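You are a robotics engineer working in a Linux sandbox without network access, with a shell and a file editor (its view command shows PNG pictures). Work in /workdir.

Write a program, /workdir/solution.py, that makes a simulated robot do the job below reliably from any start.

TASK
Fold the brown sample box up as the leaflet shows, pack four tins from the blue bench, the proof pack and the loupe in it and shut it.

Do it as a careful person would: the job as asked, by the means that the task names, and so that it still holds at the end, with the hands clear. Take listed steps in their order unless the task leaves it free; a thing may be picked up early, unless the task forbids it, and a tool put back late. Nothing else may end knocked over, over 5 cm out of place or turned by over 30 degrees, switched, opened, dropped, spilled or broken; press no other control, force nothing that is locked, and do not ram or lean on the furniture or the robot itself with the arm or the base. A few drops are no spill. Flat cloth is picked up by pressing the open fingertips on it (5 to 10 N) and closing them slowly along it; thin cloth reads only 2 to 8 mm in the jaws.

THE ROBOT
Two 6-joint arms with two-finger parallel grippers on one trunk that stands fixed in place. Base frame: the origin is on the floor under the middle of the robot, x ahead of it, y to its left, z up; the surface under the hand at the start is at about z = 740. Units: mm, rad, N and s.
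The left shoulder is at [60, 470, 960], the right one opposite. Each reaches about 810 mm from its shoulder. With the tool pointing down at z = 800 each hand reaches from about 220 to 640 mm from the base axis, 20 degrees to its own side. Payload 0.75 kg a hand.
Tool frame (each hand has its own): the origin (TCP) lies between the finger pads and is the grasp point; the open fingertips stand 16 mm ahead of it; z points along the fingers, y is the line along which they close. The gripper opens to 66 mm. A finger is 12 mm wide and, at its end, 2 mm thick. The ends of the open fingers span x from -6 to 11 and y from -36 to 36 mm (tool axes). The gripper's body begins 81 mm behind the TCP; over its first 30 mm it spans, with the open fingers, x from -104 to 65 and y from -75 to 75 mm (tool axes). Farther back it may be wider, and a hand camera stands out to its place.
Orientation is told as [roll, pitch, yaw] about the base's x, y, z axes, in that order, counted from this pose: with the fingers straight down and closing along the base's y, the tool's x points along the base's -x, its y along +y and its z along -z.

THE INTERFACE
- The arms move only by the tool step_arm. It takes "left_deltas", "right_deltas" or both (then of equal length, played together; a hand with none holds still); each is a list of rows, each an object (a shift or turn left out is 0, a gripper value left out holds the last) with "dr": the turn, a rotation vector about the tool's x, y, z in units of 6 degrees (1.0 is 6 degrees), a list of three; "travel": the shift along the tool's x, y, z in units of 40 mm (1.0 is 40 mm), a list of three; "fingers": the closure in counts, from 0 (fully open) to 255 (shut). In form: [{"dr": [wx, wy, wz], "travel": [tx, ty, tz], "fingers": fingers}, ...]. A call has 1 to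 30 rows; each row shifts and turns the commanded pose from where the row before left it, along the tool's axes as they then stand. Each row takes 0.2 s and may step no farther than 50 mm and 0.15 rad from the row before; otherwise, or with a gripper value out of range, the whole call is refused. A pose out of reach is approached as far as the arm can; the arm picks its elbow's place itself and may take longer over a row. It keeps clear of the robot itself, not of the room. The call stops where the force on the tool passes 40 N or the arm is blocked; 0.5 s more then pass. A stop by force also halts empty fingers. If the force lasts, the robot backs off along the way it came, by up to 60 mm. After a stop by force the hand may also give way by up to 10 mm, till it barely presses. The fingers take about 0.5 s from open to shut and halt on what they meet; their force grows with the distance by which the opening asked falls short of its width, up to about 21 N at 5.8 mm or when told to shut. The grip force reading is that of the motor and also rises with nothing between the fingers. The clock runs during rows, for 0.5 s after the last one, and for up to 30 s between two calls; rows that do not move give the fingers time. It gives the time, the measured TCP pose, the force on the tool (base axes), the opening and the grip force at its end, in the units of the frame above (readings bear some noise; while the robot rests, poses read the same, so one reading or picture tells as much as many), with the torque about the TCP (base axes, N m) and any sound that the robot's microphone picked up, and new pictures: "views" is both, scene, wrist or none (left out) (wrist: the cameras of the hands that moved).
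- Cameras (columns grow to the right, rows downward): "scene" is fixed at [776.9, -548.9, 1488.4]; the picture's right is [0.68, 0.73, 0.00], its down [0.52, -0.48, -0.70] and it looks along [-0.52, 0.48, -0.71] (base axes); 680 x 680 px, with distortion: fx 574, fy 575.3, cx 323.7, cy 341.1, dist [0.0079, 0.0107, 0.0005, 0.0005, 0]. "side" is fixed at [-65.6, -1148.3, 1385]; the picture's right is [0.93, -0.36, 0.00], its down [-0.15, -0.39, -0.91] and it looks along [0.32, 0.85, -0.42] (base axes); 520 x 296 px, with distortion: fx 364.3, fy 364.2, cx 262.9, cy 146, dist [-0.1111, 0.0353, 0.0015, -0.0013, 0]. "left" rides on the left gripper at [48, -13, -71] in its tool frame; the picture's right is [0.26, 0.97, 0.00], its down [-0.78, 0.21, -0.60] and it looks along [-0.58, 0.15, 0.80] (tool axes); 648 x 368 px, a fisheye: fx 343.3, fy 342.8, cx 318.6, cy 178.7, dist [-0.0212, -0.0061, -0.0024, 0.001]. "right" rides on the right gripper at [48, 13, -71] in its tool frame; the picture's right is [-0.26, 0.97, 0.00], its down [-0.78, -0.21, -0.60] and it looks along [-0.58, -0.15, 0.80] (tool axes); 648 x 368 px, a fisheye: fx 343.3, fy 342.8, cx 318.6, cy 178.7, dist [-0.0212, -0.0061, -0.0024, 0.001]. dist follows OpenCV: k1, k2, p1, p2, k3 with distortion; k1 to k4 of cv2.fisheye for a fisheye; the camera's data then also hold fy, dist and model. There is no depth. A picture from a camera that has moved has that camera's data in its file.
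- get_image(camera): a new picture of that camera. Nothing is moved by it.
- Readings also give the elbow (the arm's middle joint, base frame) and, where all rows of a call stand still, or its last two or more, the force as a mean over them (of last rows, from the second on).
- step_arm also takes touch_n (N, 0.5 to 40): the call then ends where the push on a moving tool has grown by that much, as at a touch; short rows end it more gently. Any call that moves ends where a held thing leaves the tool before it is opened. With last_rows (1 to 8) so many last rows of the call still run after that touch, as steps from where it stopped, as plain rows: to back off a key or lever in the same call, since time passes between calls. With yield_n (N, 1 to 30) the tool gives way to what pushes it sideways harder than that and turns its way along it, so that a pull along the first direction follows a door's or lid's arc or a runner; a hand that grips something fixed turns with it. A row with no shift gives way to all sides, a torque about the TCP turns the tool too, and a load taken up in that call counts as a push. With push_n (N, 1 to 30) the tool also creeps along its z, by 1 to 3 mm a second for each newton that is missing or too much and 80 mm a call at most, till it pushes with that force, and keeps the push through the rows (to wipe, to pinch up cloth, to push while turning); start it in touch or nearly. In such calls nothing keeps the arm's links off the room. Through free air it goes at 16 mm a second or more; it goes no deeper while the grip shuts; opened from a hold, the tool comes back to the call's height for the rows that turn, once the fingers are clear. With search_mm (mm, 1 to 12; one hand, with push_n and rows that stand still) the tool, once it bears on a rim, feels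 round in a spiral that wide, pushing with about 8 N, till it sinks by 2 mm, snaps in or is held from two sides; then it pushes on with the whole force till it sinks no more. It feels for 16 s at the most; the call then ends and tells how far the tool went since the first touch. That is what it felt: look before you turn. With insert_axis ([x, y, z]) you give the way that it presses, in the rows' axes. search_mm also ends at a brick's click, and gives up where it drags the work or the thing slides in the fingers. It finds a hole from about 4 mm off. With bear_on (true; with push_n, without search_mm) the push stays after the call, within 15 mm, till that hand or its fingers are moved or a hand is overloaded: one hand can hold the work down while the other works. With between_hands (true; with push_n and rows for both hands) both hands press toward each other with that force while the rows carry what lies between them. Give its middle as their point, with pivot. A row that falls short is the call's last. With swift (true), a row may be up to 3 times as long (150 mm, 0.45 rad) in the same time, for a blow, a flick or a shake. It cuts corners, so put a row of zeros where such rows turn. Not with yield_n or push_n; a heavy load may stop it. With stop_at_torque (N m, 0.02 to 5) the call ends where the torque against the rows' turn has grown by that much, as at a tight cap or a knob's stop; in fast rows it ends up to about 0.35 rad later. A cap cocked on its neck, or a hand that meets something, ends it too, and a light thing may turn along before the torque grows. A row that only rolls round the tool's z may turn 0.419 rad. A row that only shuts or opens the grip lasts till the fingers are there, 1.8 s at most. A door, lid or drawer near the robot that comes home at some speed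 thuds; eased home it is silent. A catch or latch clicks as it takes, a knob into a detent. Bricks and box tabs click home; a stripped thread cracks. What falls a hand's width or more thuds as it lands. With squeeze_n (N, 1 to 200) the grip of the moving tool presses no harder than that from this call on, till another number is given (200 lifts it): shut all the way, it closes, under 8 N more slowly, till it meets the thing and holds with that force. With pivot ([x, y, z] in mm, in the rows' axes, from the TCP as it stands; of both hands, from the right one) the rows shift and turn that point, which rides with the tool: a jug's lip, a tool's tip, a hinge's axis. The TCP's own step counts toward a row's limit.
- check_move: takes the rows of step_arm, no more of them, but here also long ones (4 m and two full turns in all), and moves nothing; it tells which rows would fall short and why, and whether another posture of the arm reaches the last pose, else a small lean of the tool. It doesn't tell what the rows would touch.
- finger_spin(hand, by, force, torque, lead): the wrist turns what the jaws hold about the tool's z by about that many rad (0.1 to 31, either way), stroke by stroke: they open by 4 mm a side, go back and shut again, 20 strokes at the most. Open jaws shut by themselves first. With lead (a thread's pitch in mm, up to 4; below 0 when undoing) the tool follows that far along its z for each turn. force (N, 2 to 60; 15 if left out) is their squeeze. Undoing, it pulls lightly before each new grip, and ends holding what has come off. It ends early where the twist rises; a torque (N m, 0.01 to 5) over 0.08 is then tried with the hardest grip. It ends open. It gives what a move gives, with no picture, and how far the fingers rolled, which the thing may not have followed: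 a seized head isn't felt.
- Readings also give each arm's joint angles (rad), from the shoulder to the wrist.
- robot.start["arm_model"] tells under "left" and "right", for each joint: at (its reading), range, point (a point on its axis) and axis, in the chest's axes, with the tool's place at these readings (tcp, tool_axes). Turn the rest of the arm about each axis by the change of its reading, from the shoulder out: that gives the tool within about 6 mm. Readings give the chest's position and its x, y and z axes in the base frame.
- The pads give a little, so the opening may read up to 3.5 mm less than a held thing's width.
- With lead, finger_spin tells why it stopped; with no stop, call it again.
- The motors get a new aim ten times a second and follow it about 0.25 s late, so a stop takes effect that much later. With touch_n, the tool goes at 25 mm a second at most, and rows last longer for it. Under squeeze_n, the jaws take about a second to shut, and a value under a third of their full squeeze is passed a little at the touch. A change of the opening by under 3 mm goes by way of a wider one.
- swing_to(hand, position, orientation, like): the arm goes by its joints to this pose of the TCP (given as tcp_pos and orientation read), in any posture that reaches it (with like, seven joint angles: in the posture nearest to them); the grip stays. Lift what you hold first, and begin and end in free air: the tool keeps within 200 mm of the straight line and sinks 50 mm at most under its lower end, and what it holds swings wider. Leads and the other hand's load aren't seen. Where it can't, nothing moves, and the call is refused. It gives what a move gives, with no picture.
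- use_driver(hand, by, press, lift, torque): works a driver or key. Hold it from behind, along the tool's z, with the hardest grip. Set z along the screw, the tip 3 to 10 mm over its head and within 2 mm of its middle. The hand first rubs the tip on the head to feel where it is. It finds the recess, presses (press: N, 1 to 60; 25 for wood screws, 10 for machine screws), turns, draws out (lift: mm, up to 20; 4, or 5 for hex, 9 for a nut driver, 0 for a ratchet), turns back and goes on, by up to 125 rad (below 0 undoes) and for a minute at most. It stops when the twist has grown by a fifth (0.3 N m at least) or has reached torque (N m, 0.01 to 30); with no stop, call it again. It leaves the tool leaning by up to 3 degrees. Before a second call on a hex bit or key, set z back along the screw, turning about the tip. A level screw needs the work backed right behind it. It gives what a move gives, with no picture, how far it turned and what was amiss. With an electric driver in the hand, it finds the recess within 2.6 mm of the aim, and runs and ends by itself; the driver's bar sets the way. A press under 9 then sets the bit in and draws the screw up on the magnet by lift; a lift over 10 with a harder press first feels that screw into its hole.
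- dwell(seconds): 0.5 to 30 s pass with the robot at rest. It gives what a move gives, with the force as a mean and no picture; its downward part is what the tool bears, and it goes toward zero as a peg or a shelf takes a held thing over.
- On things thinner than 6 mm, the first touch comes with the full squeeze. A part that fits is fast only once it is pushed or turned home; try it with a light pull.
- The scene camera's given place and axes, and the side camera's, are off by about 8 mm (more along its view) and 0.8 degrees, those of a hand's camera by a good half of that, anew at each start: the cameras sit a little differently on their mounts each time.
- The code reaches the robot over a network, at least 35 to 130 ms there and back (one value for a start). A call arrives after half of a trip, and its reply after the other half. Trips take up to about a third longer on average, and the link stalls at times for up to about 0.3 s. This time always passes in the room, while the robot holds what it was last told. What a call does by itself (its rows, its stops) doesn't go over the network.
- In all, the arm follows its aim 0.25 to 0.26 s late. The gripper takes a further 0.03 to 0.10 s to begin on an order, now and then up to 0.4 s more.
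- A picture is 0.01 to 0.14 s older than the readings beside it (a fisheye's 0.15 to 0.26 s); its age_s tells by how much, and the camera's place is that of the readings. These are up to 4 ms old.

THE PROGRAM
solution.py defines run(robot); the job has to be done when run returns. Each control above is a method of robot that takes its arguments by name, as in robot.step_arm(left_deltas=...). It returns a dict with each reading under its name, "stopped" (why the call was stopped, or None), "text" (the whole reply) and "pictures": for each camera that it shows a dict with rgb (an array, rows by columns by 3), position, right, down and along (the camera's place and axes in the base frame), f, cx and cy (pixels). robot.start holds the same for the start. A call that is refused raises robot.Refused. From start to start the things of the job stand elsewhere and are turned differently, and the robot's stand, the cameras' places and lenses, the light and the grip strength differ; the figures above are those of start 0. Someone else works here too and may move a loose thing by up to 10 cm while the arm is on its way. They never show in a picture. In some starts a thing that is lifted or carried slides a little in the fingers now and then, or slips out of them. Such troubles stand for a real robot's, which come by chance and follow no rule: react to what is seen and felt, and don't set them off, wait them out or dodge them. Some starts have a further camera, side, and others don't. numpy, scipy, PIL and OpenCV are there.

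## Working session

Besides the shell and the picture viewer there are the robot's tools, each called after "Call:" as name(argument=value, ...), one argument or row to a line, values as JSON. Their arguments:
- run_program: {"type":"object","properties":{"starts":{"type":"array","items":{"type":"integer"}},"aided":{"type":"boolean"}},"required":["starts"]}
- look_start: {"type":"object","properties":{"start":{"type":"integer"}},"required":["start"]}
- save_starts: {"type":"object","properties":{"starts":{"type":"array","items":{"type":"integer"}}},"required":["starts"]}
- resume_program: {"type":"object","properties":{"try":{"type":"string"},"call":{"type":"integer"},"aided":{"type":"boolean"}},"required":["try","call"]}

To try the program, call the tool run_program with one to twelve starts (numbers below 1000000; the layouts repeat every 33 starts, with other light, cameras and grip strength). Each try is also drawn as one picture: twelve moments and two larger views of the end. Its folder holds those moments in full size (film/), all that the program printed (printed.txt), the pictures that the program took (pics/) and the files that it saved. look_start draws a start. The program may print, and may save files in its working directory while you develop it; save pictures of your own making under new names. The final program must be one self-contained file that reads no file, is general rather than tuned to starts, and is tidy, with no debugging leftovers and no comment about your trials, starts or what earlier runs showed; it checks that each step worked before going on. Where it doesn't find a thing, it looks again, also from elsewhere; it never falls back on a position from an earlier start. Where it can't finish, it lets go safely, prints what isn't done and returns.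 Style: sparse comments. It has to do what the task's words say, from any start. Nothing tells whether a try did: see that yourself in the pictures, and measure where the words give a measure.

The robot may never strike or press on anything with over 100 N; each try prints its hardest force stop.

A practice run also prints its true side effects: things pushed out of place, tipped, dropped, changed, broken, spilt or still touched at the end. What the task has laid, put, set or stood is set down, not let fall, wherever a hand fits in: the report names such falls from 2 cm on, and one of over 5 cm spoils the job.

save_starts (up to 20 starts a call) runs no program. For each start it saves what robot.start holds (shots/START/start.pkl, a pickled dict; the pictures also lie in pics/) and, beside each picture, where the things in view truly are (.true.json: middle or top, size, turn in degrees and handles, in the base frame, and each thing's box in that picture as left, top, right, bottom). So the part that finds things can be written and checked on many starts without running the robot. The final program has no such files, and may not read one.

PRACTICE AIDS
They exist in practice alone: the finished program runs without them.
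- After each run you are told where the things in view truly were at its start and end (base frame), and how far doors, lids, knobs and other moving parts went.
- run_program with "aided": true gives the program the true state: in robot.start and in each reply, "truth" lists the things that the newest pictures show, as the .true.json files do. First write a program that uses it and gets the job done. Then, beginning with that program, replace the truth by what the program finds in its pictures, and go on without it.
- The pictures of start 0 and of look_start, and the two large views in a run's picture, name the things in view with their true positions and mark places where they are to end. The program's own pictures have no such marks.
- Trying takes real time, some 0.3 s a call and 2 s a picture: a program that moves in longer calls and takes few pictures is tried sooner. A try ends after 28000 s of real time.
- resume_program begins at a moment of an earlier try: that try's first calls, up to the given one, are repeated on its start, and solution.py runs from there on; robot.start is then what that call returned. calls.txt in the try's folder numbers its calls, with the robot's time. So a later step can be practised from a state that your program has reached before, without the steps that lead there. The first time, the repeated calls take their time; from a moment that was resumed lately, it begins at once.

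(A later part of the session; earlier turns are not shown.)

View /workdir/view/a.png

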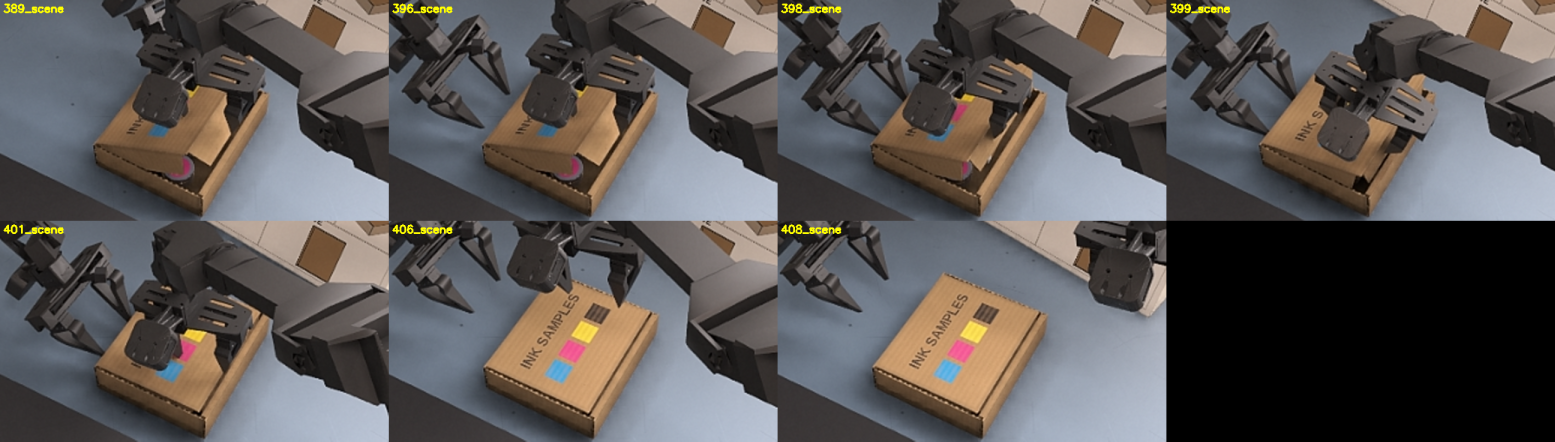

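```bash
cd /workdir && ls . exp src runs | head -150
```

```text
.:
dry.sh
exp
mk.sh
mock.py
mont.py
pics
runs
shots
solution.py
src
st.py
start0
util.py
v.py
view

exp:
bot0.py
dev.py
e10.py
e11.py
e12.py
e13.py
e14.py
e15.py
e16.py
e17.py
e18.py
e19.py
e2.py
e20.py
e21.py
e22.py
e23.py
e24.py
e25.py
e26.py
e3.py
e4.py
e5.py
e6.py
e7.py
e8.py
e9.py
fit0.py
fit1.py
fit2.py
fits.pkl
id.py
id2.py
id3.py
lid.py

runs:
003_start0
004_start24
005_start24
006_start24
006_start8
007_start24
008_start24
009_start24
010_start24
011_start24
012_start24
013_start24
014_start24
015_start24
016_start24
017_start24
018_start24
019_start24
020_start24
021_start24
022_start24
023_start24
024_start24
025_start24
026_start24
027_start24
028_start24
029_start24
030_start24
031_start24
032_start24
033_start24
034_start24
035_start24
036_start24
037_start24
038_start24
039_start24
040_start24
041_start24
042_start24
043_start24
044_start24
045_start24

src:
arms.py
kin.py
```

```bash
cd /workdir && cat src/kin.py src/arms.py
```

```text
import re

import numpy as np
import cv2
from scipy.optimize import least_squares
from scipy.spatial.transform import Rotation as Rot

HANDS = ('left', 'right')
SIGN = {'left': -1.0, 'right': 1.0}
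DOWN = np.diag([-1.0, 1.0, -1.0])
X, Y, Z = np.eye(3)
UPPER, BEND, FORE, PALM = 305.9, 0.1965, 300.0, 199.8
Q_LOW = np.array([-3.05, -1.81, 0.04, -3.05, -1.83, -3.05])
Q_HIGH = np.array([3.05, 1.22, 3.10, 3.05, 2.19, 3.05])


def unit(v):
    v = np.asarray(v, float)
    return v / (np.linalg.norm(v, axis=-1, keepdims=True) + 1e-12)


def rot(vec):
    return cv2.Rodrigues(np.asarray(vec, float))[0]


def rotvec(m):
    return Rot.from_matrix(m).as_rotvec()


def wrap(a):
    return (a + np.pi) % (2 * np.pi) - np.pi


def shoulder(hand):
    return np.array([60.0, -470.0 * SIGN[hand], 960.0])


def chain(hand, q):
    """TCP position and axes, and each joint's point and axis."""
    s = SIGN[hand]
    o = shoulder(hand)
    a = rot(Z * s * q[0])
    elbow = o + a @ rot(Y * (q[1] + BEND)) @ Z * UPPER
    b = a @ rot(Y * (q[1] + q[2]))
    wrist = elbow + b @ Z * FORE
    c = b @ rot(Z * s * q[3])
    d = c @ rot(Y * q[4])
    points = np.array([o, o, elbow, wrist, wrist, wrist])
    axes = np.array([Z * s, a @ Y, a @ Y, b @ Z * s, c @ Y, d @ Z * s])
    return wrist + d @ Z * PALM, d @ rot(Z * s * q[5]), points, axes


def inverse(hand, p, R, near=None):
    """Joint angles for a TCP pose, or None where it is out of reach."""
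    s = SIGN[hand]
    w = p - R[:, 2] * PALM - shoulder(hand)
    r, dist = np.hypot(w[0], w[1]), np.linalg.norm(w)
    c = (dist ** 2 - UPPER ** 2 - FORE ** 2) / (2 * UPPER * FORE)
    if abs(c) >= 1:
        return None
    turn, knee = np.arctan2(w[1], w[0]), np.arccos(c)
    lean = np.arctan2(r, w[2]) - np.arctan2(FORE * np.sin(knee), UPPER + FORE * c)
    m = (rot(Z * turn) @ rot(Y * (lean + knee))).T @ R
    roll, spin = np.arctan2(m[1, 2], m[0, 2]), np.arctan2(m[2, 1], -m[2, 0])
    q = np.array([s * turn, lean - BEND, knee + BEND, s * roll, np.arccos(np.clip(m[2, 2], -1, 1)), s * spin])
    if near is not None:
        flipped = np.r_[q[:3], wrap(q[3] + np.pi), -q[4], wrap(q[5] + np.pi)]
        if np.abs(flipped - near).sum() < np.abs(q - near).sum():
            return flipped
    return q


def gravity(hand, q):
    """Rough torque of the arm's own weight about each joint, N m."""
    p, R, points, axes = chain(hand, q)
    o, elbow, wrist = points[0], points[2], points[3]
    masses = ((1, 0.8, o + 0.68 * (elbow - o)), (2, 0.75, elbow + 0.63 * (wrist - elbow)),
              (5, 0.95, p + R @ [-8.0, 0.0, -110.0]))
    torque = np.zeros(6)
    for joint, kg, at in masses:
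        torque[:joint + 1] += np.sum(np.cross(at - points, -Z * kg * 0.00981) * axes, 1)[:joint + 1]
    return torque


STIFFNESS = np.array([43.0, 230, 230, 78, 45, 10])
SAG = np.array([0, 2.0, 2.5, 6, 10, 0]) / 1000
LAG = np.array([2.4, 3.4, 6.2, 3.7, 2.7, 2.5]) / 1000
LAG_BY_LOAD = np.array([0, 1.35, 0, 0, 0, 0]) / 1000
TIP = np.array([2.5, 0.0, 16.0])


class Trouble(Exception):
    pass


def blend(a, b, t):
    return a[0] + (b[0] - a[0]) * t, a[1] @ rot(rotvec(a[1].T @ b[1]) * t)


def line(a, b, step=25.0, turn=0.11):
    n = int(max(1, np.ceil(np.linalg.norm(b[0] - a[0]) / step),
                np.ceil(np.linalg.norm(rotvec(a[1].T @ b[1])) / turn)))
    return [blend(a, b, (i + 1) / n) for i in range(n)]


class Arm:
    """One arm: 'aim' is what its motors were told, 'goal' the true pose that is meant."""

    def __init__(self, name, reply):
        self.name = name
        self.offset = np.zeros(6)
        self.mount = np.zeros(6)
        self.read(reply)
        self.asked = self.opening
        self.halted()
        self.rest()

    def halted(self):
        q = inverse(self.name, *self.seen, near=self.q)
        self.aim = chain(self.name, q - SAG * gravity(self.name, q))[:2]
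        self.push, self.stale = np.zeros(3), True

    def read(self, reply):
        self.seen = (np.array(reply[self.name + '_tcp_pos']),
                     Rot.from_euler('xyz', reply[self.name + '_orientation']).as_matrix() @ DOWN)
        self.q = np.delete(reply[self.name + '_joint angles'], 2)
        self.opening = reply[self.name + '_opening']
        self.force = np.array(reply[self.name + '_ft_force'])

    def rest(self):
        self.goal, self.q_goal = self.pose, self.q + self.offset
        self.lead, self.trim, self.push, self.want = np.zeros(6), np.zeros(3), np.zeros(3), np.zeros(3)

    @property
    def pose(self):
        p, R = chain(self.name, self.q + self.offset)[:2]
        return p + self.seen[0] - chain(self.name, self.q)[0], R

    @property
    def side_force(self):
        """The push across the fingers, told by how far the wrist's joints give way."""
        q = inverse(self.name, *self.seen, near=self.q)
        give = inverse(self.name, *self.aim, near=q) - q + SAG * gravity(self.name, q) - self.lead * LAG
        p, R, points, axes = chain(self.name, q)
        levers = np.cross(axes, p + R @ TIP - points)[3:5] / 1000
        return np.linalg.lstsq(np.vstack([levers, R[:, 2]]), np.r_[(STIFFNESS * give)[3:5], 0], rcond=0.03)[0]

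    def row(self, pose, opening=None):
        change = self.want - self.push
        self.push = self.push + change * min(1, 3 / (np.linalg.norm(change) + 1e-9))
        q = inverse(self.name, pose[0] + self.trim, pose[1], near=self.q_goal)
        if q is None or (q < Q_LOW).any() or (q > Q_HIGH).any():
            raise Trouble(f'out of the {self.name} arm\'s reach: {pose[0].round()}, {q}')
        load = gravity(self.name, q)
        lag = LAG + LAG_BY_LOAD * np.abs(load)
        self.lead = np.clip(self.lead + (q - self.q_goal) / 0.002, -1, 1)
        points, axes = chain(self.name, q)[2:]
        torque = np.cross(axes, pose[0] + pose[1] @ TIP - points) @ self.push / 1000
        p, R = chain(self.name, q - self.offset + self.lead * lag - SAG * load + torque / STIFFNESS)[:2]
        row = {'travel': (self.aim[1].T @ (p - self.aim[0]) / 40).tolist(),
               'dr': (rotvec(self.aim[1].T @ R) / np.radians(6)).tolist()}
        if opening is not None and abs(opening - self.asked) > 3.2:
            self.asked = opening
            row['fingers'] = float(np.clip(255 * (1 - opening / 66), 0, 255))
        self.aim, self.goal, self.q_goal, self.stale = (p, R), pose, q, False
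        return row


class Rig:
    def __init__(self, robot):
        self.robot = robot
        self.arms = {h: Arm(h, robot.start) for h in HANDS}
        self.reply = robot.start

    def take(self, reply):
        self.reply = reply
        for arm in self.arms.values():
            arm.read(reply)

    def follow(self, paths, opening=None, views=None, **options):
        """Play one pose a row for each hand named."""
        count = max(len(path) for path in paths.values())
        openings = opening if isinstance(opening, list) else [opening] * count
        first = 0
        while first < count:
            span = range(first, min(count, first + 30))
            rows = {}
            for hand, arm in self.arms.items():
                if hand in paths:
                    rows[hand + '_deltas'] = [arm.row(paths[hand][min(i, len(paths[hand]) - 1)], openings[i])
                                              for i in span]
                elif arm.stale or not np.allclose(arm.push, arm.want):
                    rows[hand + '_deltas'] = [arm.row(arm.goal) for _ in span]
            if views and span[-1] == count - 1:
                rows['views'] = views
            self.take(self.robot.step_arm(**rows, **options))
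            stop = self.reply['stopped']
            short = [str(v) for k, v in self.reply.items() if 'out of reach' in k]
            if stop:
                for arm in self.arms.values():
                    arm.halted()
            if stop and 'left the tool' in stop:
                print('(left the tool)')
                first = min(first + int(re.search(r'row (\d+)', stop)[1]), count - 1)
            elif stop or short:
                raise Trouble(stop or short[0])
            else:
                first += len(span)

    def move(self, hand, *poses, step=25.0, hold=0, **options):
        path, at = [], self.arms[hand].goal
        for pose in poses:
            path += line(at, pose, step)
            at = pose
        self.follow({hand: path + [at] * hold}, **options)

    def settle(self, hand, within=1.2):
        arm = self.arms[hand]
        for _ in range(3):
            miss = arm.goal[0] - arm.pose[0]
            if np.linalg.norm(miss) < within:
                return
            arm.trim = np.clip(arm.trim + 0.8 * miss, -8, 8)
            self.move(hand, hold=1)

    def press(self, hand, force, **options):
        arm = self.arms[hand]
        arm.want = np.array(force, float)
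        self.move(hand, hold=1 + int(np.linalg.norm(arm.want - arm.push) / 3), **options)
```

```bash
cd /workdir && cat exp/dev.py exp/lid.py
```

```text
import pickle,copy,base64,zlib,traceback
np.set_printoptions(suppress=True,linewidth=170)
def aimv(z,y):
    z=unit(z);y=unit(np.array(y,float)-z*(np.array(y)@z));return np.c_[np.cross(y,z),y,z]
def tool(ahead,tilt=0,out=None,lean=0):
    """fingers down, camera looking along 'ahead', tilted that way; leaning over to 'out'"""
    ahead=unit(ahead);R=np.c_[-ahead,np.cross(Z,ahead),-Z]
    R=rot(np.cross(ahead,Z)*np.radians(tilt))@R
    return R if out is None else rot(np.cross(Z,unit(out))*np.radians(lean))@R
class Dev(Rig):
    def __init__(s,robot):
        Rig.__init__(s,robot);s.n=0;s.states={};s.ang={};s.tip={h:TIP for h in HANDS};s.z0={'left':1.2,'right':2.2}
        s.arms['left'].offset=np.radians([.64,-.21,.42,1.5,-2.36,1.61]);s.arms['right'].offset=np.radians([.12,-.15,-.3,.54,.68,-1.57])
        for a in s.arms.values(): a.rest()
        if STATE: s.__dict__.update({k:v for k,v in STATE.items() if k!='arms'});[s.arms[h].__dict__.update(STATE['arms'][h]) for h in HANDS]
        else: s.locate()
    def locate(s):
        for t in s.reply['truth']:
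            if t['name']=='brown sample box': s.c=np.r_[t['centre'][:2],740.];s.B=rot(Z*np.radians(t['yaw']));return
        print('no box in truth')
    def take(s,reply):
        Rig.take(s,reply);s.n+=1
        s.states[s.n]=copy.deepcopy({**{k:v for k,v in s.__dict__.items() if k not in('robot','reply','states','arms')},'arms':{h:a.__dict__ for h,a in s.arms.items()}})
        snd=[v for k,v in s.reply.items() if 'sound' in k or 'heard' in k]
        if snd: print(s.n,'SOUND',snd)
    def P(s,h,p,R):
        R=s.B@R;return s.c+Z*s.z0[h]+s.B@np.array(p,float)-R@np.array(s.tip[h]),R
    def to(s,h,R,*ps,want=None,**k):
        if want is not None: s.arms[h].want=s.B@np.array(want,float)
        s.move(h,*[s.P(h,p,R) for p in ps],**k)
    def wait(s,t):
        while t>0: s.take(s.robot.dwell(seconds=min(t,30)));t-=30
    def look(s,views='both'):
        s.follow({h:[s.arms[h].goal] for h in HANDS},views=views)
    def show(s,h,tag=''):
        a=s.arms[h];f=lambda P:(s.B.T@(P[0]+P[1]@np.array(s.tip[h])-s.c)-Z*s.z0[h]).round(1)
        T=s.reply.get('truth',[])
        o=' '.join(sorted({f"{''.join(w[0] for w in t['name'][17:].split()) if t['name'][17:]!='lid' else 'lid'}={t['now']:.0f}" for t in T if abs(t.get('now',0))>1.9}))
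        b=['box %d %d %d y%d t%d'%(*t['centre'],t['yaw'],t['tilt']) for t in T if t['name']=='brown sample box'][:1]
        print(s.n,tag,h[0],f(a.goal),'at',f(a.pose),'F',(s.B.T@a.force).round().astype(int),'w',a.opening,s.reply[h+'_grasp_force'],*b,o)
    def pin(s,h,uv,ahead,tilt=40,force=17,z=2.8):
        R=tool(ahead,tilt);s.tip[h]=np.array([8,0,16.])
        s.to(h,R,[*uv,max(75,z+30)],opening=66);s.to(h,R,[*uv,z+11],step=12);s.settle(h)
        s.to(h,R,[*uv,z],step=4);s.press(h,[0,0,-force])
    def unpin(s,h,up=70):
        s.press(h,[0,0,0]);p,R=s.arms[h].goal;s.move(h,(p+Z*up,R))
    def drag(s,h,d):
        a=s.arms[h];f=a.want.copy();d=np.r_[d,0.]
        s.press(h,unit(d)*3-Z*8);s.move(h,(a.goal[0]+d,a.goal[1]),step=6,hold=1);s.press(h,f);s.locate()
    def flap(s,h,at,out,length,ahead,tilt=25,top=140,hold=0,push=5,lift=2,release=True,hard=()):
        at=np.r_[at,1.4];out=np.array(out,float);R=tool(ahead,tilt,out,10)
        s.tip[h]=np.array([2.5+6*np.sign(tilt),33*np.sign(R[:,1]@out),16])
        e=at*[1,1,0]+out*length
        s.to(h,R,e+out*7+Z*75,opening=66);s.to(h,R,e+out*7+Z*12,step=12)
        s.to(h,R,e+out*7,step=4,want=-4*Z,hold=1)
        s.to(h,R,e,step=3,want=-2*Z-push*out,hold=1);s.to(h,R,want=-push*out,hold=1)
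        s.to(h,R,e+Z*7,step=3,hold=1)
        s.to(h,R,e+Z*6+out*2,step=3,want=0*Z,hold=1)
        s.to(h,R,e+out*2,step=3,want=-4*Z,hold=1)
        s.to(h,R,e-out,step=3,want=-3*Z-push*out,hold=1)
        s.to(h,R,want=-1*Z-push*out,hold=1);s.to(h,R,want=1*Z-push*out,hold=1)
        arc=lambda th,r,off=0:at+r*(out*np.cos(np.radians(th))+Z*np.sin(np.radians(th)))
        s.to(h,R,*[arc(t,length-2)-Z for t in(10,20,30)],step=4,want=lift*Z-push*out)
        s.to(h,R,arc(45,length-4),arc(60,length-8),step=5,want=-push*.8*out);s.show(h,60)
        r=length-9
        if top>100:
            s.to(h,R,arc(80,r),arc(100,r),step=6,want=-3.5*out)
            s.to(h,R,arc(120,r),arc(top,r),step=6,want=-2.5*out-2.5*Z,hold=1);s.show(h,'top')
            for f in hard: s.to(h,R,want=-(.4*out+.92*Z)*f,hold=4);s.show(h,f)
        else:
            s.to(h,R,arc(75,r),arc(top,r),step=6,want=-1.5*out,hold=1);s.show(h,'top')
        s.wait(hold)
        if release:
            s.to(h,R,arc(110,r),arc(80,r),arc(70,r)+Z*45,step=10,want=0*Z);s.show(h,'rest');s.locate()
        return R
    def ear(s,h,su,sv,top=108,hold=0):
        out=np.array([su*.5,sv*.87,0]);R=tool(np.cross(out,Z)*sv,0,out,22);s.tip[h]=np.array([2.5,33*np.sign(R[:,1]@out),16])
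        pt=lambda th,r=44,z=10:np.array([su*(97-r*np.sin(np.radians(th))),sv*(78.2+r*np.cos(np.radians(th))),z])
        s.to(h,R,pt(-32,50,70),opening=66);s.to(h,R,pt(-32,50,16),step=15)
        s.to(h,R,pt(0),pt(25),pt(50),pt(75),pt(top,42),step=6,hold=1);s.show(h,'ear')
        s.wait(hold)
        s.to(h,R,pt(80,44),pt(50,48,15),pt(45,48,70),step=12);s.show(h,'rest')
def jaw(g,h,keys,u=0,side=1,step=5,hold=0,want=None,ahead=X,**k):
    """keys: (v,z,lean to +v,opening) of the fingertip on the 'side' of v"""
    a=g.arms[h];path=[];ws=[];at=a.goal;w0=a.asked
    if want is not None: a.want=g.B@np.array(want,float)
    for v,z,lean,w in keys:
        R=tool(ahead,0,Y,lean);g.tip[h]=np.array([2.5,side*w/2*np.sign(R[1,1]),16])
        to=g.P(h,[u,v,z],R);seg=line(at,to,step,.08)
        path+=seg;ws+=list(np.linspace(w0,w,len(seg)+1)[1:]);at,w0=to,w
    g.follow({h:path+[at]*hold},opening=ws+[w0]*hold,**k)
def run(robot):
    g=Dev(robot)
    try: script(g)
    except Exception as e: print('EXC',repr(e)[:300],[f.lineno for f in traceback.extract_tb(e.__traceback__)]);g.show('left');g.show('right');assert not type(robot).__name__=='Mock',traceback.format_exc()
    if not type(robot).__name__=='Mock': pickle.dump(g.states,open('states.pkl','wb'))
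def ang(g,name):
    for t in g.reply['truth']:
        if t['name']=='brown sample box lid' and 'pivot' in t:
            p=g.B.T@(np.array(t['centre'])-g.c)-[0,81.5,1.4];l=np.radians(t['now'])
            g.ang['back wall']=np.degrees(np.arctan2(p[2],p[1])-np.arctan2(76.6*np.sin(l),45+76.6*np.cos(l)));g.ang['lid']=t['now']
    for t in g.reply['truth']:
        if t['name']=='brown sample box '+name: g.ang[name]=t['now']
    return g.ang.get(name,0.)
def dirv(deg): return np.array([0,np.cos(np.radians(deg)),np.sin(np.radians(deg))])
def wingpose(g,h,s,bw,lid,phi,along=104,r=21,sign=1,back=0):
    d=dirv(bw+lid);m=dirv(bw+lid+90);f=np.radians(phi)
    w=s*X*np.cos(f)+m*np.sin(f);n=-s*X*np.sin(f)+m*np.cos(f)
    t=np.radians(np.interp(phi,[50,135],[0,28]));R=aimv(-d*np.cos(t)-w*np.sin(t),n*sign)
    p=np.array([s*92.1,81.5,1.4])+45*dirv(bw)+along*d+r*w
    g.tip[h]=TIP
    return g.P(h,p-R[:,2]*back,R)
def wing(g,s,top,sign,hold=5):
    h='left';bw,lid=ang(g,'back wall'),ang(g,'lid');P=lambda phi,**k:wingpose(g,h,s,bw,lid,phi,sign=sign,**k)
    g.move(h,P(0,back=110),opening=66);g.move(h,P(0),step=15);g.show(h,'at')
    g.move(h,opening=0,hold=2);g.show(h,'grip')
    g.move(h,*[P(f) for f in range(15,91,15)]);g.show(h,90)
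    g.move(h,*[P(f) for f in np.linspace(90,top,4)[1:]],hold=1,views='both');g.show(h,'top')
    g.wait(hold)
    g.move(h,*[P(f) for f in np.linspace(top,80,4)[1:]]);g.move(h,opening=30,hold=2);g.move(h,P(80,back=110));g.show(h,'rest')
MOCK={'back wall':48}
def ear2(g,h,su,sv,sign,top=112,tilt=20,first=0,hold=0):
    def P(phi,up=0):
        f=np.radians(phi);w=np.array([-su*np.sin(f),sv*np.cos(f),0]);t=np.radians(np.interp(phi,[90,150],[tilt,-8]))
        R=aimv(-Z*np.cos(t)-w*np.sin(t),np.cross(Z,w)*sign);g.tip[h]=TIP
        return g.P(h,np.array([su*96.3,sv*78.2,27+up])+w*42,R)
    g.move(h,P(first,45),opening=40);g.move(h,P(first),step=15);g.move(h,opening=0,hold=2);g.show(h,'grip')
    g.move(h,*[P(f) for f in np.linspace(first,top,9)[1:]],hold=1);g.show(h,'top');g.wait(hold)
    g.move(h,*[P(f) for f in np.linspace(top,top*.58,5)[1:]]);g.move(h,opening=25,hold=1);g.move(h,P(top*.58,45));g.show(h,'rest')
def tipat(g,h):
    p,R=g.arms[h].pose;return g.B.T@(p+R@g.tip[h]-g.c)-Z*g.z0[h]
def anchor(g,h,R,p):
    a=g.arms[h];a.goal=g.P(h,p,R);a.q_goal=inverse(h,a.goal[0]+a.trim,a.goal[1],near=a.q_goal)
def slide(g,h,R,e,out,push,start):
    g.to(h,R,e+out*start+Z*6,step=4,want=0*Z,hold=1)
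    for _ in range(3):
        miss=e+out*start+Z*6-tipat(g,h)
        if np.linalg.norm(miss)<1.2: break
        g.arms[h].trim+=g.B@miss*.7;g.move(h,hold=1)
    g.to(h,R,e+out*start,step=3,want=-2*Z,hold=1)
    p=tipat(g,h);z0=p[2];down=1;log=[((p-e)@out,p[2])]
    for k in range(7):
        a=np.r_[p[:2],z0];anchor(g,h,R,a)
        g.to(h,R,a-out*1.5,want=-push*out-down*Z,hold=1)
        q=tipat(g,h);gap=(q-e)@out;log.append((gap,q[2]));z0=min(z0,q[2])
        if q[2]>z0+.9: down+=1.5
        elif (p-q)@out<.5:
            if gap<2: break
            down-=1.5
        p=q
    print('  slide',np.round(log,1).tolist(),down,g.arms[h].trim.round(1))
    return np.r_[q[:2],z0]
def catch(g,h,R,e,out,push=5,strokes=2):
    g.to(h,R,e+out*7+Z*75,opening=66);g.to(h,R,e+out*6+Z*14,step=12)
    for k in range(strokes):
        p=slide(g,h,R,e,out,push,5 if k==0 else 3);anchor(g,h,R,p)
        g.to(h,R,p+Z*7,step=3,want=-push*out+Z,hold=1);q=tipat(g,h);print('  lifted',((q-e)@out).round(1),q[2].round(1))

def lidshow(g,tag=''):
    g.show('left',tag);print('     bw %.0f lid %.0f'%(ang(g,'back wall'),ang(g,'lid')))
def flappose(g,h,bw,lid,phi,r=8,back=0,u=0):
    p=np.array([u,81.5,1.4])+45*dirv(bw)+153.2*dirv(bw+lid)+(r+back)*dirv(bw+lid+phi);g.tip[h]=TIP
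    return g.P(h,p,tool(X,0,Y,90-bw-lid-phi))
def lidflap(g,top,low=15,hold=5):
    h='left';bw=ang(g,'back wall');P=lambda b,phi,**k:flappose(g,h,b,0,phi,**k)
    g.move(h,P(bw,0,back=70),opening=66);g.move(h,P(bw,0),step=15);g.move(h,opening=0,hold=2);lidshow(g,'grip')
    g.move(h,*[P(bw+(low-bw)*t,top*t) for t in np.linspace(0,1,10)[1:]],hold=1,views='both');lidshow(g,'top');g.wait(hold)
    g.move(h,*[P(low+(bw-4-low)*t,top*(1-.42*t)) for t in np.linspace(0,1,5)[1:]]);g.move(h,opening=40,hold=2);g.move(h,P(bw-4,top*.58,back=70),views='both');lidshow(g,'rest')
def lidpt(al,a=100,bw=90):
    b=min(al,bw);p=np.array([0,81.5,1.4])+45*dirv(b)+a*dirv(al)-1.4*dirv(al+90);return p[1],p[2]
def corner(g,h,al,beta,uA,a,swing,dip,ysign,lift=0):
    """tip A on the lid at (uA,a); the other tip lies 'swing' degrees round from the front towards +u, 'dip' under the lid"""
    d,N=dirv(al),dirv(al-90);sw,dp=np.radians([swing,dip]);b=(d*np.cos(sw)+X*np.sin(sw))*np.cos(dp)-N*np.sin(dp)
    z=-dirv(beta);R=aimv(z-b*(z@b),-b*ysign)
    g.tip[h]=np.array([2.5,33*ysign,16.])
    return g.P(h,np.array([uA,81.5,46.4])+a*d+(1.4+lift+6*abs(R[:,0]@N))*N,R)
def both(g,keys,step=6,hold=0,**k):
    P={h:[] for h in HANDS};at={h:g.arms[h].goal for h in HANDS}
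    for key in keys:
        n=max(len(line(at[h],p,step)) for h,p in zip(HANDS,key))
        for h,p in zip(HANDS,key): P[h]+=[blend(at[h],p,(i+1)/n) for i in range(n)];at[h]=p
    g.follow({h:P[h]+[at[h]]*hold for h in HANDS},**k)
def pack(g,h,xy,uv,yaw=None,width=43):
    a=g.arms[h];xy=np.r_[xy,0.];r=xy-shoulder(h)*[1,1,0]
    ahead=unit(r)
    if yaw is not None: ahead=rot(Z*np.radians(yaw))@X;ahead*=np.sign(ahead@r)
    tilt=np.degrees(np.arcsin(np.clip((np.linalg.norm(r)-545)/216,0,1)))
    R=tool(ahead,tilt);at=lambda p,R,z:(p*[1,1,0]+Z*(740+g.z0[h]+z)-R@[2.5,0,11],R)
    g.move(h,at(xy,R,170),opening=66);g.move(h,at(xy,R,35));g.settle(h);g.move(h,at(xy,R,11),step=10);g.move(h,opening=0,hold=3);print('grip',a.opening)
    to=g.c+g.B@np.r_[uv,0.];Q=tool(g.B@X if yaw is not None else g.B@[1,SIGN[h],0],tilt)
    g.move(h,at(xy,R,100),at(xy*.7+to*.3-X*30,R,190 if h=='left' else 100),at(to-X*20,Q,130),at(to,Q,70));g.move(h,at(to,Q,30),step=12);g.settle(h);g.move(h,at(to,Q,13),step=6,hold=1);g.move(h,opening=width+8,hold=3);g.move(h,at(to,Q,70),step=12);g.move(h,at(to-X*20,Q,150))
```

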